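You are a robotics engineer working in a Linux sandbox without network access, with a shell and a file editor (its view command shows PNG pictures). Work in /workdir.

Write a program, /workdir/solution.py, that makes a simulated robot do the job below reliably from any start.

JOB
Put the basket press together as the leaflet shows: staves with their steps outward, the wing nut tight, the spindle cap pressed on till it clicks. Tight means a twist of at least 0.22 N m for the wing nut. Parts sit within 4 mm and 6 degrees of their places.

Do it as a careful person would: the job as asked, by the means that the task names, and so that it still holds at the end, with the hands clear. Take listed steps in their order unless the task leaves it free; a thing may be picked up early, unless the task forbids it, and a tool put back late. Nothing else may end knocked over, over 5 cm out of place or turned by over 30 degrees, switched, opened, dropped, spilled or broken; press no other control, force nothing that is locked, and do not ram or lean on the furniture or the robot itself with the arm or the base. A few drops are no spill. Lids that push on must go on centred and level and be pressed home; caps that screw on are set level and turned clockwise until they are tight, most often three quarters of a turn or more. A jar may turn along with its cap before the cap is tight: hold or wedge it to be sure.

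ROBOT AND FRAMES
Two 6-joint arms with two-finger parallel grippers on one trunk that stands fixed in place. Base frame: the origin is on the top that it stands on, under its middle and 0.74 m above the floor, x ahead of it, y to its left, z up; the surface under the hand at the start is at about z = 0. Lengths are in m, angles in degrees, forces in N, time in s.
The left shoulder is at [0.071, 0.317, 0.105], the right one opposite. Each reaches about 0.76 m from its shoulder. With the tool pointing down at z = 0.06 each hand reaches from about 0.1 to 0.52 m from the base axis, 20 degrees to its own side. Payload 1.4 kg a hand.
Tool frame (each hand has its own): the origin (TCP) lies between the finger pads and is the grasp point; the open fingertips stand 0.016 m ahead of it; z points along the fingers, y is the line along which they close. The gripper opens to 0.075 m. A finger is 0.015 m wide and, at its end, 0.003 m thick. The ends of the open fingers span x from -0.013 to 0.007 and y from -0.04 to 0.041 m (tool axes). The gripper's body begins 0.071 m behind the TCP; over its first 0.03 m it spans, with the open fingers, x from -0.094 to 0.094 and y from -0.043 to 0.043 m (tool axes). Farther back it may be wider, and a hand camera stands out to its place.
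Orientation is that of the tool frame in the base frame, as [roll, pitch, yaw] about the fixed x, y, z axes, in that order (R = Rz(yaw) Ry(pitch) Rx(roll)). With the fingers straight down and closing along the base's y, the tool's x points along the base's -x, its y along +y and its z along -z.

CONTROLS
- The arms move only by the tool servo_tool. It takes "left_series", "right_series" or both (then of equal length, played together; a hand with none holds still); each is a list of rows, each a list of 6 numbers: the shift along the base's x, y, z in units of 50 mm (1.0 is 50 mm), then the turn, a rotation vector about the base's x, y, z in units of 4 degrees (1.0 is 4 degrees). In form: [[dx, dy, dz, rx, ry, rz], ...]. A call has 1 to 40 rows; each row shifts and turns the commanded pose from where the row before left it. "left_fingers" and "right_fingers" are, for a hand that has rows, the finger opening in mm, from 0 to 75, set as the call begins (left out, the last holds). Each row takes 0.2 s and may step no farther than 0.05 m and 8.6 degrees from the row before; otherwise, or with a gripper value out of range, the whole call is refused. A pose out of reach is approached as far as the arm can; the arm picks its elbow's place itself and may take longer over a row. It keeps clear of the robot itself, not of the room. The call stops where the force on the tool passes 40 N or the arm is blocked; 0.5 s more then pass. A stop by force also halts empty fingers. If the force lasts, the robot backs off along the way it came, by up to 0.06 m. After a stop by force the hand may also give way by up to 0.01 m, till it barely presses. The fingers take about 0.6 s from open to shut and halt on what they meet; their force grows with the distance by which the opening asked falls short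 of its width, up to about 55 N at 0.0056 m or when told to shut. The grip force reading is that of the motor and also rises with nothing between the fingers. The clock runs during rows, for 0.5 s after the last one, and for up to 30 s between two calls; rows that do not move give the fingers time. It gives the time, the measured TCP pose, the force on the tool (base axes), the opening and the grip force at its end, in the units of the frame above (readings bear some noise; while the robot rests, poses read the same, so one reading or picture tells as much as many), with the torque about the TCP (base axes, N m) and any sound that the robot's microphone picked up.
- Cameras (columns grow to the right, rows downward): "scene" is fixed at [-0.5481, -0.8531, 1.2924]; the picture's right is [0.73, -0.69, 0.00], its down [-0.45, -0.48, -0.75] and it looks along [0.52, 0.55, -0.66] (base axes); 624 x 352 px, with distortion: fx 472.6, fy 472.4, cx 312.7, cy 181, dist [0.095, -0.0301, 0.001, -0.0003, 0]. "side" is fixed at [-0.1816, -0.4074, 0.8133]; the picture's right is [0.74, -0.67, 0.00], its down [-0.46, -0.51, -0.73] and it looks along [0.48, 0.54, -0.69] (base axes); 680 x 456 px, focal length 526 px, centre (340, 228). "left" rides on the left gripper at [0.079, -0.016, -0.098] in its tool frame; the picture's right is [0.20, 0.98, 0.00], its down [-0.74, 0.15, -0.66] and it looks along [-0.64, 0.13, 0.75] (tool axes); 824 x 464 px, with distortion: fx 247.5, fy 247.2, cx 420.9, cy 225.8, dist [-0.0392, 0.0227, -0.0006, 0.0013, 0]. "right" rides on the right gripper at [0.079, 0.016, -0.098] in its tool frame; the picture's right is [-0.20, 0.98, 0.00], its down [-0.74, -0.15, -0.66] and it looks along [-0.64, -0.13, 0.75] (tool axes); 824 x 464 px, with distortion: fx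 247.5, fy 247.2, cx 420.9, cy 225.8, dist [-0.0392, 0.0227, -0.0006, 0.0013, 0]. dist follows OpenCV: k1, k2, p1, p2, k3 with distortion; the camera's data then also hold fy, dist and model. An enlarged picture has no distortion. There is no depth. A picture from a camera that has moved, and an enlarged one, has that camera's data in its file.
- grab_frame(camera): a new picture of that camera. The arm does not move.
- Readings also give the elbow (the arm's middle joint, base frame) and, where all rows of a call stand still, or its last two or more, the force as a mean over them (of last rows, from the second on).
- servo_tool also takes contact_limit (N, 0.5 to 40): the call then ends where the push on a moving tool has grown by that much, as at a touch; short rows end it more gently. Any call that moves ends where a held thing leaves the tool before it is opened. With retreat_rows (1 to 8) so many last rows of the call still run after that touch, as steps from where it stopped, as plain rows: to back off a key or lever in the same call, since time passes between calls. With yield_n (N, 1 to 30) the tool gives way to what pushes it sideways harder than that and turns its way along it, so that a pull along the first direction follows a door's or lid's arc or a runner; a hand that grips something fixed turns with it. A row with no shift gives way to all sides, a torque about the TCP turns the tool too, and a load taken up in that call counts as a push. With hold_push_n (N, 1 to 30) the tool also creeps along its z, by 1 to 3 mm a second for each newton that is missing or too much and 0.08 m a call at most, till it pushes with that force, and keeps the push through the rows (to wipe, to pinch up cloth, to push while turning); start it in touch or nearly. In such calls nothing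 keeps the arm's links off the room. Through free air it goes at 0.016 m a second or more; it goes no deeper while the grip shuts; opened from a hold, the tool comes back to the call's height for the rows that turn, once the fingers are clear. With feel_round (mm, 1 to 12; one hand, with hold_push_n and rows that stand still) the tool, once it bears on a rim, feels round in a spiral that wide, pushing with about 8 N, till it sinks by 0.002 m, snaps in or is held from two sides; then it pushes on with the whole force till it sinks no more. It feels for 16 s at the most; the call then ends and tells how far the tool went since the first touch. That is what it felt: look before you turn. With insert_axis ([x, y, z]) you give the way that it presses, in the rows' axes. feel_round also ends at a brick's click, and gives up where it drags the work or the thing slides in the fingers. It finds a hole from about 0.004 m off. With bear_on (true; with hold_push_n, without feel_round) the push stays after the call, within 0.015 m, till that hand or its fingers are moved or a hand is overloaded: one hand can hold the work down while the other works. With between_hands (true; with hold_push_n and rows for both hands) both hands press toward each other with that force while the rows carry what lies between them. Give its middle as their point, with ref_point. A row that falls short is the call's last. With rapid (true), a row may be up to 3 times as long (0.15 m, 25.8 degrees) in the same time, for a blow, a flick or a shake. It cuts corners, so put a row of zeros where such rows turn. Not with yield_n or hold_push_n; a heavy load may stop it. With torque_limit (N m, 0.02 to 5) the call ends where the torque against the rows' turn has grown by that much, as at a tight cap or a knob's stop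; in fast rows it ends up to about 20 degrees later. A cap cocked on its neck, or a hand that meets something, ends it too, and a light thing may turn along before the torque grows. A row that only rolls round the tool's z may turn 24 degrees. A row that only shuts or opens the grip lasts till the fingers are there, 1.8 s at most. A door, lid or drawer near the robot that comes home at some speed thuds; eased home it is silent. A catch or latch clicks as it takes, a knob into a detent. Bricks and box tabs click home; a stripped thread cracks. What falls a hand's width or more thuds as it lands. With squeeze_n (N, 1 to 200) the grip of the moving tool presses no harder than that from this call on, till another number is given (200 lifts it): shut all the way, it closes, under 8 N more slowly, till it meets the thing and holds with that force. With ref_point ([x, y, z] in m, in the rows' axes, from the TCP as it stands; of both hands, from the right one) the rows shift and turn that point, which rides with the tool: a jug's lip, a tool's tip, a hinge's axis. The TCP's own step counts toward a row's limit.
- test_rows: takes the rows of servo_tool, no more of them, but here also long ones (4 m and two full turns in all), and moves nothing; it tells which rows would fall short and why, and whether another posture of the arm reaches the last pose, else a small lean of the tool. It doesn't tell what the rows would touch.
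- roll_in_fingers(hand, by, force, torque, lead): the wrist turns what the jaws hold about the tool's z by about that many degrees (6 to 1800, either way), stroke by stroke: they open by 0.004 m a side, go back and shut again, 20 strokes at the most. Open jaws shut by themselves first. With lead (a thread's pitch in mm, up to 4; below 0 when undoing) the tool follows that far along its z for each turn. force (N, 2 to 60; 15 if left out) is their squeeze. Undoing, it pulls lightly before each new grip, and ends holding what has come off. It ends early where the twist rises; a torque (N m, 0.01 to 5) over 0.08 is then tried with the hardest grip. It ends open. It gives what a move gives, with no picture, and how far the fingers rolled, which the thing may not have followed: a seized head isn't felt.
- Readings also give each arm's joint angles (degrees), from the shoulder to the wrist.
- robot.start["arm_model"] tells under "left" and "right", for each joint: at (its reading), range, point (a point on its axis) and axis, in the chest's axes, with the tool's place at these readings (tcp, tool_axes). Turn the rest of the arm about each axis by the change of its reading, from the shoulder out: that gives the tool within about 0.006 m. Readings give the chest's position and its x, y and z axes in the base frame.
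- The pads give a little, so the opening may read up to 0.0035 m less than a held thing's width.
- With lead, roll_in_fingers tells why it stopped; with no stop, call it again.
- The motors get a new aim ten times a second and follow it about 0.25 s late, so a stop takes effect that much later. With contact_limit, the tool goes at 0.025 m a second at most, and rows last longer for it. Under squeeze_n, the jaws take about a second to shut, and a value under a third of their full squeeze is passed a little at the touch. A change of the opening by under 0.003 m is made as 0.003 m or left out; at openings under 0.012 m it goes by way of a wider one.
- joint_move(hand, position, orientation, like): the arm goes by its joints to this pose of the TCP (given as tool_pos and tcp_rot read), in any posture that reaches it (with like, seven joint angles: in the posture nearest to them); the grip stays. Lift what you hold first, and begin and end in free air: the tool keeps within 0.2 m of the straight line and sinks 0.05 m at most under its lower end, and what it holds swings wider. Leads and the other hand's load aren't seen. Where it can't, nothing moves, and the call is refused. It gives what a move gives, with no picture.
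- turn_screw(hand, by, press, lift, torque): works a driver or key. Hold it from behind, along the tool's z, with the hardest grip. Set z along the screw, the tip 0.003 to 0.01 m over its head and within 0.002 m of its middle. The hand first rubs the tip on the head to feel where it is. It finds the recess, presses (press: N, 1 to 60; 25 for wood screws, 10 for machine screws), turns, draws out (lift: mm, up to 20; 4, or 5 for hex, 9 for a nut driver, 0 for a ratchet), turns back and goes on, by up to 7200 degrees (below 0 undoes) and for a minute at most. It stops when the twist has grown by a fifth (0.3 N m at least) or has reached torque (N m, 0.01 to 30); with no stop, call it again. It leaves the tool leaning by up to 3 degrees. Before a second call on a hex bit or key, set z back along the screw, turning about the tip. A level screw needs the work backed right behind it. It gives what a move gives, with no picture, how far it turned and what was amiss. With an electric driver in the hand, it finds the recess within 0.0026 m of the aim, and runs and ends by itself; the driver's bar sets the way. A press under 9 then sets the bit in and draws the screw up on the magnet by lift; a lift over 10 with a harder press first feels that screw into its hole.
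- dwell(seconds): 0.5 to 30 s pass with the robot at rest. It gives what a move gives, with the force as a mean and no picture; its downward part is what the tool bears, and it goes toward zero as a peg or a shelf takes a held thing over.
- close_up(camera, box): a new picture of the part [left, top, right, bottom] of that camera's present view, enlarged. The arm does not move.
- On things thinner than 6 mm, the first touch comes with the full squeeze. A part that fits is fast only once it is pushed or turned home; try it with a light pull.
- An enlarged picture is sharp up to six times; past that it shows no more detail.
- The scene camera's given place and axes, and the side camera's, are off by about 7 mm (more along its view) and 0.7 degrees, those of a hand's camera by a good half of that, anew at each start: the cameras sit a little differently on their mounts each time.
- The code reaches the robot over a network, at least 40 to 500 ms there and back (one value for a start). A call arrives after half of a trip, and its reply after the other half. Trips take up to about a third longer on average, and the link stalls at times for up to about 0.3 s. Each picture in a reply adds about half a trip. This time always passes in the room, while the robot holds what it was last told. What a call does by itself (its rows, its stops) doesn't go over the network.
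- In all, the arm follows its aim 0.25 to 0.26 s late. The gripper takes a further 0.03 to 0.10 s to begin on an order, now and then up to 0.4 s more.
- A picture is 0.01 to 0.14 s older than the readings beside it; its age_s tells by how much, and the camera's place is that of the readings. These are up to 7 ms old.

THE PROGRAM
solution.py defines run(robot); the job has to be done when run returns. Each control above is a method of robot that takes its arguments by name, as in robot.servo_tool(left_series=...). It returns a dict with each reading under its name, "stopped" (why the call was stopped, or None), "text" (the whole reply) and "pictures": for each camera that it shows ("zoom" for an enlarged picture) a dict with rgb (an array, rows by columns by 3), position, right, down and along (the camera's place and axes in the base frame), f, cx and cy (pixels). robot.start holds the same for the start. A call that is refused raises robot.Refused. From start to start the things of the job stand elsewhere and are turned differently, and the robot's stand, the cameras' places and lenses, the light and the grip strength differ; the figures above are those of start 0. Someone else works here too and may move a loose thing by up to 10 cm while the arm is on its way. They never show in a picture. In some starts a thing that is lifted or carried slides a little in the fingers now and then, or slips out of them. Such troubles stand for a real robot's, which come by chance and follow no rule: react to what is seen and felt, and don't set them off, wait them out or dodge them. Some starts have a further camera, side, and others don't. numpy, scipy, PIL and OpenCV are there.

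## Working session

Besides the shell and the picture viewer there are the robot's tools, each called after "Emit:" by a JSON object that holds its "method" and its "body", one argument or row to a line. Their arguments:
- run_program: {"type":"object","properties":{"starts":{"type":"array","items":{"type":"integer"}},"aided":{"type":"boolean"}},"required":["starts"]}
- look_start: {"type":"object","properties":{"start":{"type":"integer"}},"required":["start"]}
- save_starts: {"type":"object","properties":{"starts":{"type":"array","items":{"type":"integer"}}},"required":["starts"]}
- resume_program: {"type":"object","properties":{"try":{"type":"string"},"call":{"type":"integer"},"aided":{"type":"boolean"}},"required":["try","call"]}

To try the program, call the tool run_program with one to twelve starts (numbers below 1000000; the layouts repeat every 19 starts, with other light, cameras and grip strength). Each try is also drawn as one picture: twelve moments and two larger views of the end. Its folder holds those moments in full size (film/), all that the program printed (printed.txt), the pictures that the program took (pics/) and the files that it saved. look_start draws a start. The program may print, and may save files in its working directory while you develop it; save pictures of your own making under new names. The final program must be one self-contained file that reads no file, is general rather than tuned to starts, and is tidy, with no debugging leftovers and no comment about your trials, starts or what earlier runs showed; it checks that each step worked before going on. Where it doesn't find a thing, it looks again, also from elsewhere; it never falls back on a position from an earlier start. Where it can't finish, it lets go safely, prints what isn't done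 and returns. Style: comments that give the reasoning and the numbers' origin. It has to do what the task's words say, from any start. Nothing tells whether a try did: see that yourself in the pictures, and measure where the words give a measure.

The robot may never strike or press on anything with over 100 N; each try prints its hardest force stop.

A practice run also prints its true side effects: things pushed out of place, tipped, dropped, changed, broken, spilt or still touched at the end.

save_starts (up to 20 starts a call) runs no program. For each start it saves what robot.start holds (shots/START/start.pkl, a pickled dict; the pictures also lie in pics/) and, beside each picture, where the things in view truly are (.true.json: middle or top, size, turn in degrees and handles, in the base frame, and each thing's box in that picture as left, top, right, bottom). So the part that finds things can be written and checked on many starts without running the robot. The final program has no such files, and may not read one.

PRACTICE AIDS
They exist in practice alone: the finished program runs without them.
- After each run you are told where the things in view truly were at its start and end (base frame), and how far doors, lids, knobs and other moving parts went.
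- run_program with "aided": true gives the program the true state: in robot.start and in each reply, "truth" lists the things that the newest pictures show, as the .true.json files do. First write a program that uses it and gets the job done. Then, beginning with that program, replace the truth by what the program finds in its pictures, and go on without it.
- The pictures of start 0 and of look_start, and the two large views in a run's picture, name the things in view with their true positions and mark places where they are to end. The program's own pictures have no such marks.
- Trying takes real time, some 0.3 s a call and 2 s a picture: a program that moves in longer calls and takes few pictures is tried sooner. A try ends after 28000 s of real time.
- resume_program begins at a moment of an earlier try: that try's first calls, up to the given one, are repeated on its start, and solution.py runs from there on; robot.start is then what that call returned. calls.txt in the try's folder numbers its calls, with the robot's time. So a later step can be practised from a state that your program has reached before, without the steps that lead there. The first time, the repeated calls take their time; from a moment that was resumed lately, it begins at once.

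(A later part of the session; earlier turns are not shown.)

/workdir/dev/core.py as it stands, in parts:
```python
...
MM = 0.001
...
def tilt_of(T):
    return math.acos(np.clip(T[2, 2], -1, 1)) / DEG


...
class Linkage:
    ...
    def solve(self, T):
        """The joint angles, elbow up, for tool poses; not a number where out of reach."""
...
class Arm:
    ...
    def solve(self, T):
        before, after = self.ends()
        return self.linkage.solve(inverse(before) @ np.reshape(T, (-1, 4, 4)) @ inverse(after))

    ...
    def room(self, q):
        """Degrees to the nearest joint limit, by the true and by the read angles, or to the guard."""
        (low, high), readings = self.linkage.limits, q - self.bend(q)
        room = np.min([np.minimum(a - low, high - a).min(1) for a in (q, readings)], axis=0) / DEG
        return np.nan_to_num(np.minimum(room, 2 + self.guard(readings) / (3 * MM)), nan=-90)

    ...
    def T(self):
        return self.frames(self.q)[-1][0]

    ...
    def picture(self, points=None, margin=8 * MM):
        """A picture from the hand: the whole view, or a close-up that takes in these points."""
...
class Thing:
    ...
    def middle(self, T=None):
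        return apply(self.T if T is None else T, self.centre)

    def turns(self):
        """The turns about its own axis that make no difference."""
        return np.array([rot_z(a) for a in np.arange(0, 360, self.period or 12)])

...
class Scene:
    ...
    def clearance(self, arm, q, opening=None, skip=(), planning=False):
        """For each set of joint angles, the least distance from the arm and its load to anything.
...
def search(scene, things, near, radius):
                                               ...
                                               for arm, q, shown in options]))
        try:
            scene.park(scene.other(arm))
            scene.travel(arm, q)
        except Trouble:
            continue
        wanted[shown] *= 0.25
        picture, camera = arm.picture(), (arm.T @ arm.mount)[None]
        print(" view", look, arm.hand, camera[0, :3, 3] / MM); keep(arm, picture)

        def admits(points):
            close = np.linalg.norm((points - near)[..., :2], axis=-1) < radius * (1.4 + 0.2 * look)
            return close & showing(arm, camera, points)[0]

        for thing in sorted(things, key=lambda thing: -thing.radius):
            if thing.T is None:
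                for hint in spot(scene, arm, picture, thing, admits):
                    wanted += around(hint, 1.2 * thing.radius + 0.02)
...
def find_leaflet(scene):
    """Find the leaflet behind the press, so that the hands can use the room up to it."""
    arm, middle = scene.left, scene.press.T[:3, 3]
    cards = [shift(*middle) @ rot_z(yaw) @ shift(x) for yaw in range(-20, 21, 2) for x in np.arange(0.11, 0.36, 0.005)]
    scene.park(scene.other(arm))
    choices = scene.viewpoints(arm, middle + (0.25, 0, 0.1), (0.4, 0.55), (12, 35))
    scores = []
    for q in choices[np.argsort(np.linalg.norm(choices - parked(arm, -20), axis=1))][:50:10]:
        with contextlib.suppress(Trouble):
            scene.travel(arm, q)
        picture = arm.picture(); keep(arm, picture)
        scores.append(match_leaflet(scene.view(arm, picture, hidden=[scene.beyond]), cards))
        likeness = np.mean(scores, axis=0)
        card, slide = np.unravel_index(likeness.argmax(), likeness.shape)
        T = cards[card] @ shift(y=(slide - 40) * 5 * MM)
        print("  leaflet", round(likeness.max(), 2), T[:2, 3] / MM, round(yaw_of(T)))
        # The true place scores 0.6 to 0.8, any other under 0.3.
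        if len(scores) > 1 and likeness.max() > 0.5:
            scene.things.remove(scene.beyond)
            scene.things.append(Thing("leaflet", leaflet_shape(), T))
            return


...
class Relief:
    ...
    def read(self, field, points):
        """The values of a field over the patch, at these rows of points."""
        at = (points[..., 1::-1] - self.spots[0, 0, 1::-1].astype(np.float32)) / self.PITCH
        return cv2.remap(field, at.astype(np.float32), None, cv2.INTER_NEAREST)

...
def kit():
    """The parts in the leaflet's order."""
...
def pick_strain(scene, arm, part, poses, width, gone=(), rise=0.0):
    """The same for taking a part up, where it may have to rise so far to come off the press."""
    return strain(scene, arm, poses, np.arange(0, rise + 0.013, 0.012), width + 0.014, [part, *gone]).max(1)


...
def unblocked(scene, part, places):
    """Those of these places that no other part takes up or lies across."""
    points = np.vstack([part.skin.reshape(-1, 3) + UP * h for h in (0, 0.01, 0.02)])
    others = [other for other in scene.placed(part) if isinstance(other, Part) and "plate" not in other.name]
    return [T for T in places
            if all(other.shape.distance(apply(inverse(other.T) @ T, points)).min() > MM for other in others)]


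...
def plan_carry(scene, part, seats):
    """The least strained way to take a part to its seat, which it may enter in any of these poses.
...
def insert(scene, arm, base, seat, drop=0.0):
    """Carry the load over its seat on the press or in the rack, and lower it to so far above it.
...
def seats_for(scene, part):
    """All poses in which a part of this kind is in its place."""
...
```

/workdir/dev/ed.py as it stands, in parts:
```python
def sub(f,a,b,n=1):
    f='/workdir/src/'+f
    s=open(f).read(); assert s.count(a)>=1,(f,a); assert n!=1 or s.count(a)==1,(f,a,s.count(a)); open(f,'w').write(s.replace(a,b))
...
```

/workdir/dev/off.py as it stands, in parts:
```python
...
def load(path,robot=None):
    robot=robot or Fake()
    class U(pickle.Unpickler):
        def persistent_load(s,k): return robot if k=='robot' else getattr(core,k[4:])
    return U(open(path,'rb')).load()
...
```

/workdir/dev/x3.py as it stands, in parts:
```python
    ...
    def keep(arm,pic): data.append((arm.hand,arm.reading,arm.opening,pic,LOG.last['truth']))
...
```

```bash
cd /workdir; sed -n '/\[503\] DROP/,/\[646\]/p' runs/045_start212/printed.txt | grep -v "  down" | awk '/  dab/{c++; if(c>2) next} !/  dab/{c=0} {print}' | cut -c1-170 | head -60; echo; sed -n '/\[197\] DROP/,/\[323\]/p' runs/045_start212/printed.txt | grep -v "  down" | cut -c1-150 | head -50
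```

```text
  [503] DROP stave lift [484.44 337.2   40.28]
  [505] TROUBLE the stave slipped in the fingers
Beginning again, since the stave slipped in the fingers
saved stave 508
  on press stave 0.27 282 [501.16 268.19   6.95]
  on press stave 0.46 438 [490.71 335.21   6.38]
  TRUE [(array([494., 328.,  59.]), 11, -76.0)] FOUND (array([494., 338.,  54.]), 1)
saved found 518
[518 1253s] plan stave left lean 36 strain 1.2 drop 0 yaws 26 135  cpu 204
  inspect stave 0.4 536 [-0.35  2.52  1.07  1.13 -0.26  4.14]
  gripped stave 7.0 [-1.81 -1.13  0.59 -0.21  0.24 -0.36]
  load 0.23 [ 1.34 -0.22  0.07  0.75  0.58  0.31] 0.66 [-14.34  -0.07   5.82   2.45   9.34   3.42]
  base 0.67 632 [-0.22  0.11  0.38  0.07 -0.13  0.17]
  error [ 14.03 -29.67 -55.61   6.71  -7.     4.33]
  load 0.81 [-0.05 -0.1   0.2  -0.09  0.01  0.08] 0.82 [-0.74  0.03  1.03 -0.08  0.84  0.01]
  base 0.55 771 [ 0.31 -0.84 -0.36  0.12  0.09 -0.09]
  error [-0.7   1.06  0.07 -0.04 -0.1  -0.31]
  load 0.81 [-0.05 -0.11  0.21 -0.11 -0.    0.06] 0.81 [-0.48 -0.01  0.75 -0.14  0.49 -0.03]
  base 0.54 726 [ 0.41 -0.19 -0.67  0.04  0.22  0.01]
  error [ 0.38 -0.43 -0.18  0.06 -0.16  0.03]
  dab [0. 0.] [-0.47 -1.08  0.59 -0.35 -0.13  0.04] [-0.6  1.5  1.6]
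  dab [1.3 0. ] [-0.02  0.01 -0.52 -0.11  0.12  0.1 ] [-0.1  1.1  1.4]
  left 16.0
  load 0.87 [-0.01 -0.22  0.07 -0.02  0.01  0.02] 0.88 [-0.75 -0.14  0.76 -0.04  0.41  0.04]
  base 0.54 762 [-0.32 -0.34  0.15 -0.22  0.06 -0.15]
  error [-3.5   1.12  0.51  0.18  0.6  -0.1 ]
  load 0.81 [-0.01 -0.18  0.06 -0.13  0.09  0.08] 0.83 [-0.76 -0.06  0.88 -0.14  1.17 -0.05]
  base 0.55 754 [-0.22 -0.57 -0.07 -0.13  0.09 -0.22]
  error [-0.29  1.41 -0.19  0.26 -0.05  0.06]
  load 0.84 [ 0.01 -0.23 -0.1  -0.15  0.13  0.04] 0.84 [-0.2  -0.23  0.07 -0.26  0.51 -0.08]
  base 0.53 754 [ 0.16 -0.84 -0.52  0.13  0.09 -0.13]
  error [ 0.28  0.86 -0.22  0.11 -0.1   0.17]
  dab [0. 0.] [ 0.03 -0.64  0.28 -0.21 -0.27  0.08] [-1.2  0.9  1.6]
  dab [1.3 0. ] [ 0.23  0.53 -2.4  -0.18  0.17  0.13] [ 1.2  1.5 -0.3]
  left 10.9
  load 0.75 [ 0.57 -0.22 -0.68 -0.48  0.89  0.39] 0.84 [-0.62 -0.21  0.07 -0.59  3.14  0.19]
  base 0.53 698 [ 0.53 -1.2  -0.6   0.23  0.13 -0.21]
  error [ 2.53  0.68 -0.01  1.58 -2.55 -0.27]
  load 0.82 [ 0.02 -0.06 -0.07  0.   -0.01 -0.08] 0.83 [ 0.32 -0.15 -0.5  -0.08 -0.37 -0.1 ]
  base 0.53 686 [ 0.33 -0.88 -0.02  0.07 -0.01 -0.24]
  error [-0.18 -1.37 -0.41 -0.14  0.12 -0.17]
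  load 0.8 [ 0.01 -0.08 -0.09  0.05 -0.01 -0.11] 0.81 [ 0.46 -0.21 -0.73 -0.06 -0.57 -0.13]
  base 0.52 706 [ 0.47 -0.73 -0.7   0.07  0.04 -0.17]
  error [ 0.21  0.31 -0.01  0.04 -0.04  0.  ]
  dab [0. 0.] [ 0.5  -1.09 -0.29 -0.34 -0.11  0.22] [ 0.1 -0.1  1.6]
  dab [1.3 0. ] [ 0.07 -1.45 -0.33 -0.18  0.18 -0.21] [-0.6  1.5  2.6]
  left 15.9
  [646] TROUBLE the stave does not go down to its seat

  [197] DROP stave glide [294.38 180.31 152.47]
  [198] text: heard: thud, thud
  [199] TROUBLE the stave slipped in the fingers
Beginning again, since the stave slipped in the fingers
saved stave 202
  on press stave 0.2 426 [319.42 179.66  35.36]
  on press stave 0.3 531 [306.31 145.06  35.7 ]
  on press stave 0.22 518 [317.16 177.8   36.33]
   best of [(25, 96), (13, 93), (9, 98), (-7, 101), (-22, 90), (-25, 90), (-31, 84), (-38, 87), (-48, 91), (-51, 92), (-97, 87), (-102, 137)]
  rummage stave [281.9  144.54  30.  ] 0.27 1138 [204.95  11.33   3.4 ] 96
   best of [(402, 95), (402, 95), (402, 95), (402, 95), (402, 95), (401, 95), (401, 95), (276, 85), (275, 85), (275, 85), (274, 85), (274, 85)]
  rummage stave [100.   144.54  30.  ] 0.56 1282 [ 78.87 137.79   6.68] 95
   best of [(612, 96), (226, 89), (191, 84), (-16, 84), (-93, 95), (-222, 87)]
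  closer 0.6 1726 [ 78.41 137.85   7.04] 96
  TRUE [(array([ 79., 138.,   7.]), 96, -77.0)] FOUND (array([ 78., 138.,   7.]), 96)
saved found 242
[242 550s] plan stave left lean 81 strain 10.1 drop 0 yaws 9 -45  cpu 154
  inspect stave 0.69 424 [-0.02  0.02  1.3  -0.16  0.47  0.21]
  gripped stave 29.8 [ 0.59 -0.63  1.57 -0.35  0.57 -0.03]
  load 0.69 [ 0.4   0.5   1.19 -0.28 -0.02  0.23] 0.71 [ 0.02  0.5   1.99 -0.48 -0.7   0.22]
  base 0.67 118 [-0.35 -0.96 -0.22 -0.06  0.09 -0.12]
  error [  -0.07    2.22 -108.89   -0.11    0.03   -0.29]
  load 0.73 [ 0.55  0.59  0.98 -0.29  0.08  0.03] 0.75 [-0.02  0.56  2.15 -0.52 -0.83  0.1 ]
  base 0.74 534 [-2.12  0.46  0.33 -0.25 -0.51  0.03]
  error [-11.5    3.44 -22.81   2.07   3.6   -0.26]
  load 0.72 [ 0.63  0.62  0.92 -0.29  0.19  0.03] 0.73 [ 0.35  0.6   1.51 -0.53 -0.24  0.04]
  base 0.75 552 [-2.08  0.2  -0.4   0.08 -0.61  0.05]
  error [ -9.86   3.76 -23.19   2.13   3.68   0.17]
  load 0.7 [ 0.62  0.62  0.93 -0.3   0.2   0.08] 0.71 [ 0.38  0.59  1.42 -0.55 -0.16  0.1 ]
  base 0.76 519 [-1.95  0.31 -0.05  0.03 -0.61  0.03]
  error [-10.11   5.97 -23.12   2.14   3.64   0.41]
  load 0.72 [ 0.66  0.63  0.89 -0.31  0.22  0.09] 0.73 [ 0.28  0.6   1.58 -0.56 -0.29  0.13]
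  base 0.75 495 [-2.26  0.28  0.19 -0.13 -0.56 -0.05]
  error [-11.72   5.37 -23.88   2.27   3.88  -0.16]
  [276] TROUBLE the stave cannot be lined up
Beginning again, since the stave cannot be lined up
  load 0.58 [ 0.17  0.48  1.68 -0.35 -0.4   0.39] 0.59 [ 0.06  0.49  1.92 -0.46 -0.62  0.41]
  inspect stave 0.59 420 [ 0.24  0.61 -0.17 -0.4  -1.14 -0.75]
  released stave [ 0.24  0.61 -0.17 -0.4  -1.14 -0.75]
saved stave 295
[295 721s] plan stave left lean -56 strain 5.6 drop 0 yaws -66 45  cpu 164
  inspect stave 0.53 339 [ 0.12 -0.14  1.21 -1.03  3.95  0.54]
  gripped stave 30.1 [ 0.92  0.06  0.08  0.16 -0.19 -0.06]
  load 0.61 [-0.61  0.24  0.26 -0.58  0.25  0.43] 0.54 [-0.74 -0.28 -0.59  0.44 -2.03  1.71]
  base 0.63 516 [-0.28  0.77 -0.4  -0.02 -0.   -0.18]
  error [  0.76  -0.11 -96.26   0.85  -0.12  -0.09]
  load 0.59 [-0.54 -0.3  -0.85  0.37 -1.92  1.23] 0.6 [-0.69 -0.29 -0.64  0.57 -2.05  1.82]
  base 0.67 346 [-0.39  0.74 -0.75  0.08  0.1  -0.21]
  error [ 5.22  0.92 -0.06  0.52 -2.35 -0.56]
  load 0.61 [-0.56  0.26  0.21 -0.53  0.25  0.48] 0.57 [-0.68 -0.29 -0.74  0.62 -2.2   1.82]
```

```bash
cd /workdir; sed -n '/\[518 1253s\]/,/\[771\]/p' runs/045_start212/printed.txt | awk '/  down/{d++; if(d>7) next} {print}' | cut -c1-130 | sed -n '12,24p;50,90p'; grep -h "on press stave" runs/04*/printed.txt | awk '{print $4}' | sort -n | uniq -c | awk '{printf "%s:%s ",$2,$1}'; echo;  grep -h "on press" runs/04*/printed.txt | grep -v stave | awk '{print $(NF>0?5:5)}' | sort -n | uniq -c | awk '{printf "%s:%s ",$2,$1}'
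```

```text
  error [ 0.38 -0.43 -0.18  0.06 -0.16  0.03]
  down 8.0 [ 1.04  0.08  4.2  -0.1  -0.74 -0.14] [-0.9  0.7  1.9]
  dab [0. 0.] [-0.47 -1.08  0.59 -0.35 -0.13  0.04] [-0.6  1.5  1.6]
  dab [1.3 0. ] [-0.02  0.01 -0.52 -0.11  0.12  0.1 ] [-0.1  1.1  1.4]
  dab [0.65 1.13] [-0.08 -0.73 -0.61 -0.37 -0.01 -0.1 ] [0.8 0.2 2.8]
  dab [-0.65  1.13] [-1.1   0.27 -0.33 -0.33  0.04  0.08] [0.1 1.2 1.2]
  dab [-1.3  0. ] [-1.12  0.77  0.77 -0.02 -0.35  0.23] [-0.1  0.9  2. ]
  dab [-0.65 -1.13] [-0.52 -2.98  0.62 -0.26 -0.3  -0.12] [ 0.7 -1.1  3.7]
  dab [ 0.65 -1.13] [-0.67 -2.31  0.72 -0.35  0.16 -0.05] [-0.8  0.   3.3]
  dab [2.6 0. ] [ 1.58 -1.16  0.68 -0.39  0.1  -0.13] [0.3 0.7 1.5]
  dab [1.99 1.67] [ 2.11  0.15  0.77 -0.39 -0.19 -0.14] [0.4 0.2 3. ]
  dab [0.45 2.56] [ 1.02  1.95  0.75 -0.3  -0.09  0.1 ] [ 0.  -0.4  3.2]
  dab [-1.3   2.25] [-0.9   0.6  -0.33 -0.54 -0.04  0.26] [ 0.5 -0.7  2.3]
  base 0.53 754 [ 0.16 -0.84 -0.52  0.13  0.09 -0.13]
  error [ 0.28  0.86 -0.22  0.11 -0.1   0.17]
  down 8.0 [ 0.98  0.67  4.81 -0.14 -0.63 -0.03] [-0.6  0.6  1.3]
  dab [0. 0.] [ 0.03 -0.64  0.28 -0.21 -0.27  0.08] [-1.2  0.9  1.6]
  dab [1.3 0. ] [ 0.23  0.53 -2.4  -0.18  0.17  0.13] [ 1.2  1.5 -0.3]
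  down 13.6 [ 0.48  0.75  5.83 -0.13 -0.64 -0.24] [-0.3 -0.2  2.2]
  dab [0. 0.] [-0.71 -0.42  0.43 -0.14 -0.06 -0.01] [1.1 0.5 1.8]
  dab [1.3 0. ] [-0.03  0.13 -0.21  0.04  0.25 -0.05] [0.1 0.  1.5]
  dab [0.65 1.13] [ 0.04  0.8  -0.51 -0.35  0.13  0.07] [0.9 0.7 1.2]
  dab [-0.65  1.13] [-0.44  0.14  0.01 -0.37 -0.03  0.04] [ 0.9 -0.4  1.1]
  dab [-1.3  0. ] [-0.8   0.16  0.14 -0.12 -0.18  0.23] [0.6 0.6 0.6]
  dab [-0.65 -1.13] [-0.43  0.29  2.68  0.   -0.2  -0.  ] [-0.3  0.8  3.3]
  dab [ 0.65 -1.13] [ 0.42  0.68  2.4   0.01 -0.21 -0.11] [-1.5  0.2  3.6]
  dab [2.6 0. ] [ 0.33  0.29  1.07 -0.2   0.28 -0.01] [0.1 0.  3.9]
  dab [1.99 1.67] [ 0.59  0.55  1.09 -0.41  0.2  -0.13] [0.7 0.3 3. ]
  dab [0.45 2.56] [ 0.18  0.45  1.44 -0.53 -0.07 -0.22] [0.5 0.5 4.1]
  dab [-1.3   2.25] [ 0.32  1.11  1.79 -0.54 -0.35  0.07] [0.5 0.9 2.9]
  dab [-2.44  0.89] [ 0.01  0.26  2.56 -0.31 -0.66  0.12] [2.2 0.1 4.7]
  dab [-2.44 -0.89] [ 0.18  0.06  3.09  0.1  -0.66  0.12] [0.3 0.4 3.7]
  dab [-1.3  -2.25] [ 0.35  0.61  2.57  0.33 -0.42  0.09] [0.6 0.8 2.5]
  dab [ 0.45 -2.56] [ 0.31  0.26  2.26  0.48 -0.28 -0.2 ] [0.7 0.4 2.5]
  dab [ 1.99 -1.67] [ 0.54  0.88  0.85  0.28  0.2  -0.1 ] [0.3 1.1 3. ]
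  dab [3.9 0. ] [ 0.73  0.73 -0.06 -0.02  0.59 -0.15] [0.3 0.7 3.1]
  dab [3.38 1.95] [ 0.98  0.5  -0.04 -0.28  0.46 -0.35] [ 0.5 -0.6  3.4]
  dab [1.95 3.38] [ 1.03  0.65  0.2  -0.53  0.21 -0.31] [ 0.6 -1.1  3.6]
  dab [0.  3.9] [ 0.86  1.22  0.46 -0.58 -0.12 -0.09] [ 1.  -0.1  2.8]
  dab [-1.95  3.38] [ 0.83  1.63  1.75 -0.49 -0.58  0.24] [ 1.4 -0.7  2.9]
  dab [-3.38  1.95] [ 0.41  1.71  2.36 -0.23 -1.02  0.21] [1.3 0.5 2.7]
  dab [-3.9  0. ] [ 0.4   1.28  2.8   0.08 -1.11  0.27] [ 0.9 -0.7  2.9]
  dab [-3.38 -1.95] [ 0.73  0.62  3.71  0.29 -1.04 -0.01] [0.5 0.9 2.8]
  dab [-1.95 -3.38] [ 0.27 -0.05  3.66  0.52 -0.79 -0.04] [0.3 0.  2.7]
  dab [-0.  -3.9] [ 0.09 -1.38  4.54  0.48 -0.28 -0.29] [ 0.3 -0.4  6.2]
  dab [ 1.95 -3.38] [1.21 1.22 0.41 0.75 0.12 0.01] [0.  1.7 1.7]
  dab [ 3.38 -1.95] [ 1.06  1.08 -0.38  0.52  0.45  0.06] [0.5 1.  1.3]
  left 10.9
  load 0.75 [ 0.57 -0.22 -0.68 -0.48  0.89  0.39] 0.84 [-0.62 -0.21  0.07 -0.59  3.14  0.19]
  base 0.53 698 [ 0.53 -1.2  -0.6   0.23  0.13 -0.21]
  error [ 2.53  0.68 -0.01  1.58 -2.55 -0.27]
  load 0.82 [ 0.02 -0.06 -0.07  0.   -0.01 -0.08] 0.83 [ 0.32 -0.15 -0.5  -0.08 -0.37 -0.1 ]
  base 0.53 686 [ 0.33 -0.88 -0.02  0.07 -0.01 -0.24]
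  error [-0.18 -1.37 -0.41 -0.14  0.12 -0.17]
0.02:1 0.05:3 0.06:3 0.07:16 0.08:25 0.09:21 0.1:12 0.11:11 0.12:14 0.13:11 0.14:9 0.15:10 0.16:7 0.17:9 0.18:7 0.19:9 0.2:10 0.21:16 0.22:11 0.23:9 0.24:12 0.25:13 0.26:6 0.27:12 0.28:4 0.29:5 0.3:3 0.31:3 0.32:1 0.33:1 0.35:2 0.36:1 0.41:3 0.42:2 0.46:1 0.52:2 0.53:1 0.58:1 0.6:1 0.65:1 0.67:1 0.75:1 
0.14:1 0.17:2 0.18:1 0.2:1 0.21:2 0.22:1 0.23:6 0.24:7 0.25:12 0.26:16 0.27:19 0.28:7 0.29:8 0.3:11 0.31:6 0.32:1 0.33:2 0.34:4 0.35:2 0.36:3 0.37:1 0.43:1 0.49:1 
```

```bash
cd /workdir; ls runs/045_start212/v05[12]* runs/045_start212/v053* runs/045_start212/v054* | head -40; sed -n '515,560p' runs/045_start212/calls.txt | cut -c1-150
```

```text
runs/045_start212/v0511_141.jpg
runs/045_start212/v0512_142.jpg
runs/045_start212/v0513_143.jpg
runs/045_start212/v0516_144.jpg
runs/045_start212/v0517_145.jpg
runs/045_start212/v0518_146.jpg
runs/045_start212/v0522_147.jpg
runs/045_start212/v0534_148.jpg
runs/045_start212/v0534_149.jpg
runs/045_start212/v0534_150.jpg
runs/045_start212/v0536_151.jpg
runs/045_start212/v0536_152.jpg
runs/045_start212/v0536_153.jpg
runs/045_start212/v0538_154.jpg
runs/045_start212/v0538_155.jpg
runs/045_start212/v0538_156.jpg
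515 1252.7 s servo_tool
516 1252.8 s close_up
517 1253.2 s close_up
518 1253.8 s close_up
519 1256.2 s servo_tool
520 1256.3 s test_rows
521 1258.1 s servo_tool
522 1258.2 s close_up
523 1258.7 s test_rows
524 1263.5 s servo_tool
525 1266.7 s servo_tool
526 1270.3 s servo_tool
527 1273.5 s servo_tool
528 1276.7 s servo_tool
529 1279.9 s servo_tool
530 1281.8 s servo_tool
531 1286.9 s servo_tool
532 1287.1 s test_rows
533 1294.7 s servo_tool
534 1294.8 s close_up
535 1302.4 s servo_tool
536 1302.5 s close_up
537 1306.9 s servo_tool
538 1307.0 s close_up
539 1310.1 s servo_tool
540 1312.9 s servo_tool
541 1315.7 s servo_tool
542 1318.5 s servo_tool
543 1321.3 s servo_tool
544 1324.1 s servo_tool
545 1326.9 s servo_tool
546 1329.7 s servo_tool
547 1332.5 s servo_tool
548 1335.3 s servo_tool
549 1338.1 s servo_tool
550 1340.9 s servo_tool
551 1343.7 s servo_tool
552 1346.5 s servo_tool
553 1349.3 s servo_tool
554 1352.2 s servo_tool
555 1355.0 s servo_tool
556 1357.8 s servo_tool
557 1360.6 s servo_tool
558 1363.4 s servo_tool
559 1366.2 s servo_tool
560 1369.0 s servo_toolls: cannot access 'runs/045_start212/v054*': No such file or directory
```

```bash
cd /workdir/runs/045_start212; ls v0[5-7]* | tr '\n' ' '; python - <<'E'
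import cv2,glob,numpy as np
fs=['v0517_145.jpg','v0522_147.jpg','v0538_155.jpg','v0538_156.jpg']
g=sorted(glob.glob('v06*.jpg'));fs+=[g[0],g[2]]
ims=[cv2.resize(cv2.imread(f),(700,394)) for f in fs]
cv2.imwrite('/tmp/m.png',np.vstack([np.hstack(ims[i:i+2]) for i in(0,2,4)]))
E
```

```text
v0511_141.jpg v0512_142.jpg v0513_143.jpg v0516_144.jpg v0517_145.jpg v0518_146.jpg v0522_147.jpg v0534_148.jpg v0534_149.jpg v0534_150.jpg v0536_151.jpg v0536_152.jpg v0536_153.jpg v0538_154.jpg v0538_155.jpg v0538_156.jpg v0570_157.jpg v0570_158.jpg v0570_159.jpg v0574_160.jpg v0574_161.jpg v0574_162.jpg v0576_163.jpg v0576_164.jpg v0576_165.jpg v0611_166.jpg v0611_167.jpg v0611_168.jpg v0613_169.jpg v0613_170.jpg v0613_171.jpg v0615_172.jpg v0615_173.jpg v0615_174.jpg v0652_175.jpg v0652_176.jpg v0652_177.jpg v0653_178.jpg v0659_179.jpg v0659_180.jpg v0659_181.jpg v0660_182.jpg v0664_183.jpg v0664_184.jpg v0664_185.jpg v0665_186.jpg v0698_187.jpg v0698_188.jpg v0698_189.jpg v0699_190.jpg v0703_191.jpg v0703_192.jpg v0703_193.jpg v0704_194.jpg v0737_195.jpg v0737_196.jpg v0737_197.jpg v0738_198.jpg v0776_199.jpg v0776_200.jpg v0776_201.jpg v0777_202.jpg v0779_203.jpg v0779_204.jpg v0779_205.jpg v0780_206.jpg 
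```

View /tmp/m.png

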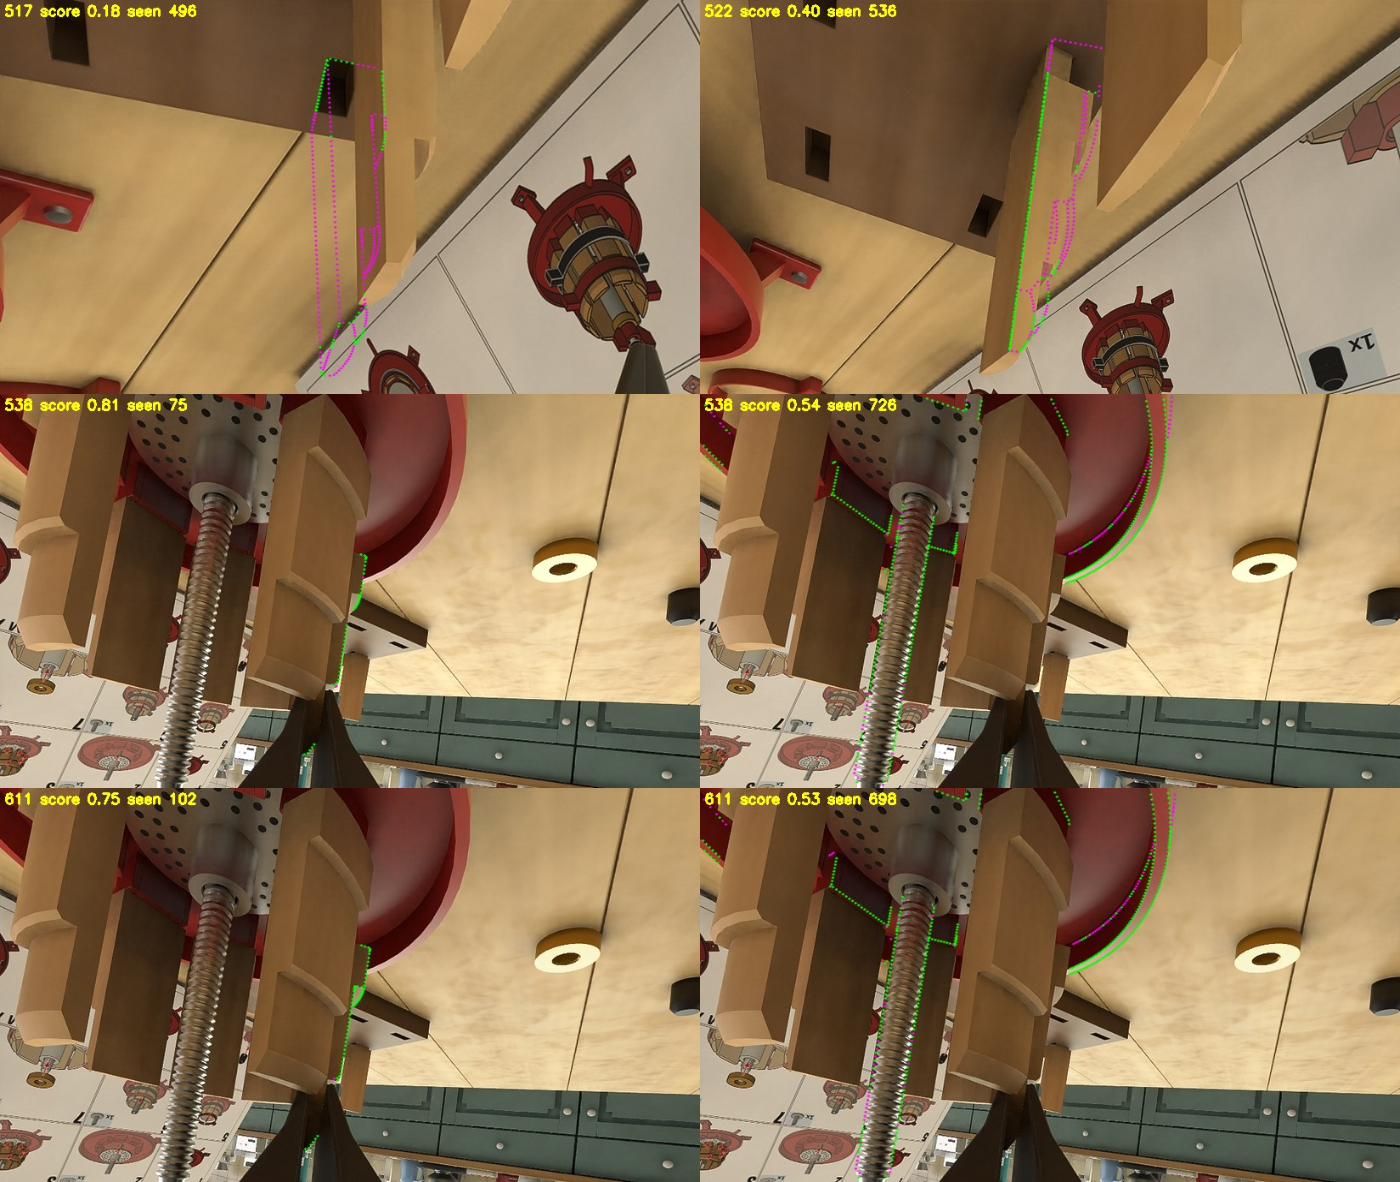

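```bash
cd /workdir; for f in runs/0[23]*/printed.txt runs/041*/printed.txt; do grep -q "DROP" $f && continue; awk -v f=$f '/ plan /{p=$0; n=0} /  load|  error|  gripped/{n++} /stopped:.*left the tool|TROUBLE.*slipped/{if(!seen[p]++) print f, "|", substr(p,1,50), "| looks since plan:", n}' $f; done | cut -c6-140; grep -h "inspect stave" runs/041*/printed.txt | awk '{print $3}' | sort -n | uniq -c | awk '{printf "%s:%s ",$2,$1}' | cut -c1-300
```

```text
026_start0/printed.txt |  | looks since plan: 
028_start17/printed.txt | [142 221s] plan drain plate left lean 50 strain 5. | looks since plan: 1
028_start6/printed.txt | [364 868s] plan stave left lean 25 strain 1.2 drop | looks since plan: 21
028_start6/printed.txt | [496 1273s] plan wide hoop right lean 45 strain 0. | looks since plan: 1
028_start6/printed.txt | [864 2208s] plan wing nut left lean 25 strain 1.1  | looks since plan: 1
031_start16/printed.txt | [207 455s] plan stave left lean 36 strain 0.7 drop | looks since plan: 1
031_start16/printed.txt | [313 710s] plan stave left lean 30 strain 0.9 drop | looks since plan: 1
032_start4/printed.txt | [593 1399s] plan wing nut left lean -35 strain 1.2 | looks since plan: 5
032_start6/printed.txt | [472 1055s] plan narrow hoop right lean 40 strain  | looks since plan: 1
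032_start6/printed.txt | [491 1096s] plan narrow hoop right lean 40 strain  | looks since plan: 1
032_start7/printed.txt | [572 1370s] plan press plate right lean 55 strain  | looks since plan: 1
037_start12/printed.txt | [648 1481s] plan wing nut left lean 35 strain 0.9  | looks since plan: 1
037_start7/printed.txt | [265 616s] plan stave left lean 36 strain 0.9 drop | looks since plan: 1
037_start7/printed.txt | [420 984s] plan stave left lean 60 strain 6.3 drop | looks since plan: 1
041_start102/printed.txt | [223 496s] plan stave left lean 30 strain 0.9 drop | looks since plan: 1
041_start106/printed.txt | [566 1372s] plan narrow hoop right lean 35 strain  | looks since plan: 1
041_start95/printed.txt | [588 1387s] plan wing nut left lean 45 strain 0.9  | looks since plan: 1
041_start96/printed.txt | [201 455s] plan stave left lean 36 strain 0.8 drop | looks since plan: 1
041_start96/printed.txt | [578 1380s] plan press plate right lean 55 strain  | looks since plan: 1
0.39:1 0.44:1 0.46:2 0.47:2 0.49:1 0.5:3 0.51:1 0.52:1 0.54:3 0.55:4 0.56:10 0.57:6 0.58:4 0.59:12 0.6:5 0.61:12 0.62:7 0.63:7 0.64:17 0.65:12 0.66:9 0.67:10 0.68:5 0.69:4 0.7:4 0.71:6 0.72:3 0.73:1 0.78:1 
```

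```bash
cd /workdir; cat dev/off.py dev/p7.py dev/ed.py; ls runs/045_start211/state_found* runs/045_start213/state_found* runs/045_start214/state_found* | awk -F/ '{print $2"/"$3}' | tr '\n' ' ' | sed 's/045_start//g; s/state_found_//g; s/.pkl//g'
```

```text
import sys,pickle,glob,os,time
sys.path.insert(0,'/workdir/dev')
import core
from core import *
np.set_printoptions(precision=2,suppress=True,linewidth=170)
def show(d): return np.r_[d[:3]/MM,d[3:]/DEG]
class Fake: pass
def load(path,robot=None):
    robot=robot or Fake()
    class U(pickle.Unpickler):
        def persistent_load(s,k): return robot if k=='robot' else getattr(core,k[4:])
    return U(open(path,'rb')).load()
def draw(view):
    im=view.picture['rgb'][:,:,::-1].copy()
    for t in view.traces():
        t.search(4); t.match(max(.8,.3*t.scale()))
        for u,s in zip(t.at,t.support): cv2.circle(im,tuple(int(x) for x in u*16),12,(0,255,0) if s>.2 else(255,0,255),-1,cv2.LINE_AA,4)
    return im
def mont(ims,cols,sc=1,path='/workdir/pics/m.png'):
    ims=[cv2.resize(i,None,fx=sc,fy=sc,interpolation=cv2.INTER_AREA) for i in ims]
    H=max(i.shape[0] for i in ims);W=max(i.shape[1] for i in ims);rows=(len(ims)+cols-1)//cols
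    M=np.zeros((H*rows,W*cols,3),np.uint8)
    for k,i in enumerate(ims):M[k//cols*H:k//cols*H+i.shape[0],k%cols*W:k%cols*W+i.shape[1]]=i
    cv2.imwrite(path,M)
from scipy.spatial import cKDTree
def dimfit(views,items,fn,P,free,widths=(1,.7,.5,.35,.25,.2,.2),sd=1.5):
    p0=dict(P)
    for w in widths:
        s=fn(**P)
        for it in items: it.shape=s
        f=Fit(views,(w,));n=6*len(f.slots);N=n+len(free);H=np.zeros((N,N));b=np.zeros(N)
        for link,k in f.slots.items(): H[6*k:6*k+6,6*k:6*k+6]=link.weight;b[6*k:6*k+6]=-link.weight@link.offset()
        pert={}
        for j,k in enumerate(free):
            H[n+j,n+j]=sd**-2;b[n+j]=-(P[k]-p0[k])/sd**2;Q=dict(P);Q[k]+=1e-4;pert[k]=fn(**Q)
        for t in f.traces:
            away,trust=t.match(t.sigma);ww=trust*np.minimum(t.length,5)/20/t.sigma**2
            J=np.zeros((len(away),N));J[:,:n]=t.rows(f.slots);T=chain_pose(t.item.chain);eye=apply(inverse(T),chain_pose(t.view.chain)[:3,3])
            if t.item in items:
                base=t.item.shape.edges_from(eye)[0];idx=cKDTree(base).query(t.points)[1];g=t.gradient()@T[:3,:3]
                for j,k in enumerate(free):
                    q=pert[k].edges_from(eye)[0]
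                    if len(q)==len(base): J[:,n+j]=(g*(q-base)[idx]).sum(1)/1e-4
            H+=J.T@(J*ww[:,None]);b+=J.T@(ww*away)
        C=np.linalg.inv(H);d=C@b
        for link,k in f.slots.items(): link.T=link.T@pose(turn(d[6*k+3:6*k+6]),d[6*k:6*k+3])
        for j,k in enumerate(free): P[k]+=d[n+j]
    s=fn(**P)
    for it in items: it.shape=s
    print(', '.join(f'{k}={P[k]:.2f}({math.sqrt(C[n+j,n+j]):.2f})' for j,k in enumerate(free)))
    return Fit(views,(.2,))
import json
def pic(path):
    p=json.load(open(path[:-4]+'.json'));p['rgb']=cv2.imread(path)[:,:,::-1].copy();return p
def at_picture(arm,p,opening=None):
    """put the arm where it stood for this picture (zoom pictures look along other axes)"""
    arm.picture=lambda *a,**k:p
def pics_of(run):
    """call number -> picture file"""
    ns=[int(l.split()[0]) for l in open(f'/workdir/runs/{run}/calls.txt') if 'close_up' in l or 'grab_frame' in l]
    fs=sorted((f for f in glob.glob(f'/workdir/runs/{run}/pics/*.png') if '/000_' not in f),key=lambda f:int(f.split('/')[-1].split('_')[0]))
    return dict(zip(ns[len(ns)-len(fs):],fs))
from p5 import *
# random drop poses: seed, kinds, starts
def carry(sc,group,seats):
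    loose=[p for p in group if not any(sits_at(p,S) for S in seats)]
    if not loose: return True
    return plan_stave(sc,loose,[S for S in seats if not any(sits_at(p,S) for p in group)]) if len(group)>1 else plan_carry(sc,group[0],seats)
def drop(sc,p,rg):
    a,b=p.middle(),sc.press.T[:3,3];c=a+(b-a)*rg.uniform(0,1);p.T=None
    rel=Relief(sc,c,.15+2*p.radius);tb=Tumbler(p,rel,rg)
    P=c+rg.normal(0,.05,(60,3));poses=tb.fall(P)
    for U in poses:
        T=pose(Rotation.from_matrix(U[:3,:3]).as_matrix(),U[:3,3])@shift(*-p.centre)
        if U[2,3]>(.075 if p.name=='stave' else .06) or U[0,3]>.52 or 'leaflet' in [t.name for t in sc.placed() if t.shape.distance(apply(inverse(t.T),p.outline(T))).min()<.004]: continue
        if p.name!='stave' and 'hoop' not in p.name and tilt_of(T)>10 and rg.uniform()<.0: continue
        break
    over=about(p.centre,(math.pi,0,0))
    if T[2,2]<0 and p.shape.distance(apply(over,p.corners)).max()<MM: T=T@over
    if tilt_of(T)<7: T=about(p.middle(T),np.cross(T[:3,2],UP))@T
    T[2,3]-=min(p.outline(T)[:,2].min(),0)
    p.T=T
if __name__=='__main__':
  seed=int(sys.argv[1]);kinds=sys.argv[2].split(',')
  for s in map(int,sys.argv[3:]):
    sc,parts,rg=setup(s,seed)
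    for st in steps_of(parts):
        if st[1] is not seat_next: st[2].T=shift(z=-.0105)@st[2].T;continue
        g=st[2];seats=seats_for(sc,g[0]);t=time.time()
        if any(k in g[0].name for k in kinds):
            for k in range(int(rg.integers(0,8)) if len(g)>1 else 0):
                pl=carry(sc,g,seats);pl.part.T=pl.goal
            p=carry(sc,g,seats).part;drop(sc,p,rg);out=f'{s} {p.name} {np.round(p.middle()/MM)} tilt {tilt_of(p.T):.0f} x{p.T[2,0]:.1f} yaw {math.degrees(math.atan2(p.T[1,2],p.T[0,2])):.0f}: '
            for k in range(14):
                pl=carry(sc,g,seats)
                if pl is True: break
                if pl is None: out+='[NO]';break
                pl.part.T=pl.goal
                out+=f"{pl.arm.hand[0]}{pl.grip.width/MM:.0f}:{pl.strain:.1f}{'' if pl.final else '*%.0f'%tilt_of(pl.goal)}{'' if pl.grip in pl.part.grips else 's'} " if pl.part is p or not pl.final else '. '
            else: out+='[LOOP]'
            print(out,f'{time.time()-t:.0f}s',flush=True)
        for p,S in zip(g,seats): p.T=S
def sub(f,a,b,n=1):
    f='/workdir/src/'+f
    s=open(f).read(); assert s.count(a)>=1,(f,a); assert n!=1 or s.count(a)==1,(f,a,s.count(a)); open(f,'w').write(s.replace(a,b))
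def cut(f,a,b,new):
    """replace from the start of a up to (not including) b"""
    f='/workdir/src/'+f
    s=open(f).read(); assert s.count(a)==1,(f,a,s.count(a)); i=s.index(a); j=s.index(b,i+1) if b else len(s); open(f,'w').write(s[:i]+new+s[j:])
211/1013 211/1046 211/1078 211/1112 211/1148 211/1198 211/1223 211/1247 211/1270 211/1311 211/1387 211/1466 211/147 211/1594 211/1668 211/1952 211/2389 211/248 211/2490 211/321 211/432 211/584 211/635 211/651 211/667 211/681 211/699 211/717 211/735 211/753 211/769 211/937 211/976 213/1130 213/1166 213/1182 213/1209 213/1236 213/1279 213/1306 213/1333 213/1373 213/1396 213/1421 213/1444 213/1543 213/1568 213/1595 213/1638 213/1662 213/1697 213/1777 213/1859 213/1946 213/2006 213/203 213/372 213/479 213/578 213/682 213/822 213/862 213/890 214/1098 214/1230 214/1360 214/1435 214/1534 214/197 214/215 214/231 214/247 214/2570 214/2645 214/2669 214/283 214/2902 214/301 214/317 214/3333 214/335 214/3393 214/3453 214/353 214/3612 214/3671 214/3731 214/3791 214/383 214/3964 214/399 214/4024 214/4187 214/4247 214/433 214/449 214/4603 214/4663 214/4842 214/487 214/4902 214/503 214/5070 214/5130 214/5188 214/521 214/5249 214/5265 214/539 214/555 214/573 214/5751 214/5811 214/603 214/619 214/635 214/651 214/722 214/801 214/892 
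```

```bash
cd /workdir; cp -r src src_045; cat src/*.py > dev/core.py; cat > dev/p8.py <<'E'
from off import *
def look(path):
    sc=load('/workdir/runs/'+path)
    for p in sc.parts:
        if p.T is None or tilt_of(p.T)<15: continue
        n=[k for k in kit() if k.name==p.name][0];p.grips,p.spare,p.falls=n.grips,n.spare,n.falls
        src=p.T@p.turns();R=[]
        for arm in sc.arms:
            for g in [*p.grips,*p.spare]:
                c=pick_strain(sc,arm,p,src@g.T,g.width);i=c.argmin();T=src[i]@g.T;q=arm.solve(T);room=arm.room(q)[0]
                if room>-5 and T[2,2]<.1: R.append((round(c[i],1),arm.hand[0],round(g.width/MM),round(room),round(sc.clearance(arm,q,g.width+.014,[p],True)[0]/MM,1),round(sc.clearance(arm,q,g.width+.006,[p],True)[0]/MM,1),round(math.degrees(math.acos(-T[2,2])))))
        R.sort(key=lambda r:(r[0],-r[4]));print(path,p.name,np.round(p.middle()/MM),round(tilt_of(p.T)));print('   ',[tuple(float(x) if not isinstance(x,str) else x for x in r) for r in R[:4]],'best clear',max([r[4] for r in R if r[3]>1],default=None))
        t=time.time();seats=seats_for(sc,p)
        for k in range(3):
            pl=plan_carry(sc,p,np.array(unblocked(sc,p,seats)) if p.name=='stave' else seats);print('   plan',None if pl is None else (round(pl.strain,1),pl.final),round(time.time()-t))
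for a in sys.argv[1:]:
    s,n=a.split('/');look(f'045_start{s}/state_found_{n}.pkl')
E
python dev/p8.py 211/635 211/753 211/769 213/822 211/1594 214/2902 214/197
```

```text
045_start211/state_found_635.pkl stave [487. 163.   8.] 96
    [(3000.1, 'l', 31.0, 50.0, 0.4, 0.4, 26.0), (3000.1, 'l', 31.0, 66.0, -4.1, -4.1, 41.0), (3000.1, 'l', 31.0, 46.0, -4.1, -4.1, 26.0), (3000.1, 'l', 31.0, 48.0, -4.6, -4.6, 26.0)] best clear 0.4
   plan None 5
   plan None 10
   plan None 16
045_start211/state_found_753.pkl stave [487. 164.   9.] 96
    [(40.9, 'l', 31.0, 51.0, 0.6, 0.6, 26.0), (3000.1, 'l', 31.0, 47.0, -3.6, -3.6, 26.0), (3000.1, 'l', 31.0, 66.0, -3.9, -3.9, 41.0), (3000.1, 'l', 31.0, 49.0, -4.5, -4.5, 26.0)] best clear 0.6
   plan None 5
   plan None 10
   plan None 15
045_start211/state_found_769.pkl stave [487. 164.   8.] 95
    [(13.7, 'l', 31.0, 51.0, 0.7, 0.7, 26.0), (3000.1, 'l', 31.0, 66.0, -3.8, -3.8, 41.0), (3000.1, 'l', 31.0, 47.0, -3.9, -3.9, 26.0), (3000.1, 'l', 31.0, 49.0, -4.4, -4.4, 26.0)] best clear 0.7
   plan (np.float64(28.6), False) 5
   plan (np.float64(28.5), False) 10
   plan (np.float64(28.5), False) 15
045_start213/state_found_822.pkl stave [251. 194.  10.] 90
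    [(3000.1, 'l', 31.0, 36.0, -1.1, -2.0, 25.0), (3000.1, 'r', 31.0, 50.0, -1.9, 0.3, 50.0), (3000.1, 'l', 31.0, 29.0, -2.2, 0.6, 25.0), (3000.1, 'r', 31.0, 30.0, -2.2, 0.6, 25.0)] best clear -1.1
   plan None 5
   plan None 10
   plan None 15
045_start211/state_found_1594.pkl thrust collar [320. 172.  81.] 37
    [(3000.1, 'l', 34.0, 32.0, -5.3, -4.6, 24.0), (3000.1, 'r', 34.0, 32.0, -5.3, -4.8, 48.0), (3000.1, 'r', 34.0, 50.0, -5.6, -5.7, 56.0), (3000.1, 'r', 34.0, 68.0, -5.8, -5.5, 58.0)] best clear -3.8
   plan None 4
   plan None 8
   plan None 12
045_start214/state_found_2902.pkl thrust collar [322. 206.  54.] 90
    [(3000.1, 'l', 34.0, 35.0, -3.6, -4.4, 55.0), (3000.1, 'l', 34.0, 43.0, -4.2, -4.9, 45.0), (3000.2, 'l', 34.0, 20.0, -1.9, -2.0, 51.0), (3000.2, 'l', 34.0, 23.0, -2.1, -1.7, 59.0)] best clear -1.9
   plan None 4
   plan None 7
   plan None 10
045_start214/state_found_197.pkl drain plate [ 237. -136.   12.] 180
    [(3000.7, 'r', 3.0, 9.0, -64.1, -64.1, 90.0), (3000.7, 'l', 3.0, 7.0, -68.6, -68.6, 90.0), (3000.9, 'l', 3.0, 6.0, -44.3, -44.3, 90.0)] best clear -44.3
   plan None 4
   plan None 8
   plan None 12
```

```bash
cd /workdir; cat > /tmp/e1.py <<'E'
import sys,re,glob;sys.path.insert(0,'/workdir/dev')
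from ed import *
# ---- debug lines get a mark
sub('e_find.py','''picture = arm.picture(); keep(arm, picture)''','''picture = arm.picture()
        keep(arm, picture)''')
sub('e_find.py','''/ MM); keep(arm, picture)''','''/ MM)
        keep(arm, picture)''') if '/ MM); keep' in open('/workdir/src/e_find.py').read() else None
E
grep -n "keep(\|tell(\|print(" src/*.py | cut -c1-110
```

```text
src/e_search.py:50:    print("  inspect", part.name, round(fit.score(), 2), round(fit.seen()), show(gap(part.T
src/e_search.py:102:        print("  spot", thing.name, round(fit.score(), 2), round(fit.seen()), thing.middle
src/e_search.py:134:        print(" view", look, arm.hand, camera[0, :3, 3] / MM); keep(arm, picture)
src/e_search.py:176:        picture = arm.picture(); keep(arm, picture)
src/e_search.py:181:        print("  leaflet", round(likeness.max(), 2), T[:2, 3] / MM, round(yaw_of(T)))
src/e_tumble.py:163:    print("   best of", [(round(f.evidence()), round(tilt_of(U))) for U, f in sorted(found
src/e_tumble.py:182:            picture = arm.picture(spots); keep(arm, picture)
src/e_tumble.py:200:    print("  rummage", part.name, middle / MM, round(fit.score(), 2), round(fit.seen()), p
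src/e_tumble.py:207:    print("  closer", round(fit.score(), 2), round(fit.seen()), part.middle(T) / MM, round
src/e_tumble.py:228:        print("  on press", part.name, round(fit.score(), 2), round(fit.seen()), T[:3, 3] 
src/g_handle.py:49:    print("  gripped", part.name, round(arm.opening / MM, 1), show(gap(goal, arm.T)))
src/g_handle.py:100:    print("  load", round(score, 2), show(gap(pads, T @ inverse(part.gripped) @ pads)), ro
src/g_handle.py:123:        print("  base", round(fit.score(), 2), round(fit.seen()), show(hand.offset()))
src/g_handle.py:138:        print("  error", show(error))
src/g_handle.py:169:            print("  dab", aside[:2, 3] / MM, show(gap(T @ arm.held[1], arm.T @ arm.held[1
src/g_handle.py:184:        print("  down", round(done / MM, 1), show(gap(shift(z=-done) @ top @ arm.held[1], 
src/g_handle.py:213:    print("  released", part.name, None if part.T is None else show(gap(place, part.T)))
src/g_handle.py:228:        print("  left", round(left / MM, 1))
src/h_fasten.py:35:    print("  wind", round(done), np.array(twists), round(arm.opening / MM, 1))
src/h_fasten.py:116:    print("  nut", stood, None if nut.T is None else show(gap(scene.press.T, nut.T)))
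src/h_fasten.py:129:        print("  push", force, arm.force, clicked())
src/i_job.py:46:    tell(plan)
src/i_job.py:70:            print("Beginning again, since", trouble)
src/i_job.py:97:        print(f"Stopping, since {trouble}. Not done:", ", ".join(step[0] for step in steps))
src/i_job.py:102:            print(f"The {arm.hand} hand is not drawn back, since {trouble}")
src/i_job.py:104:        print("The press is put together.")
```

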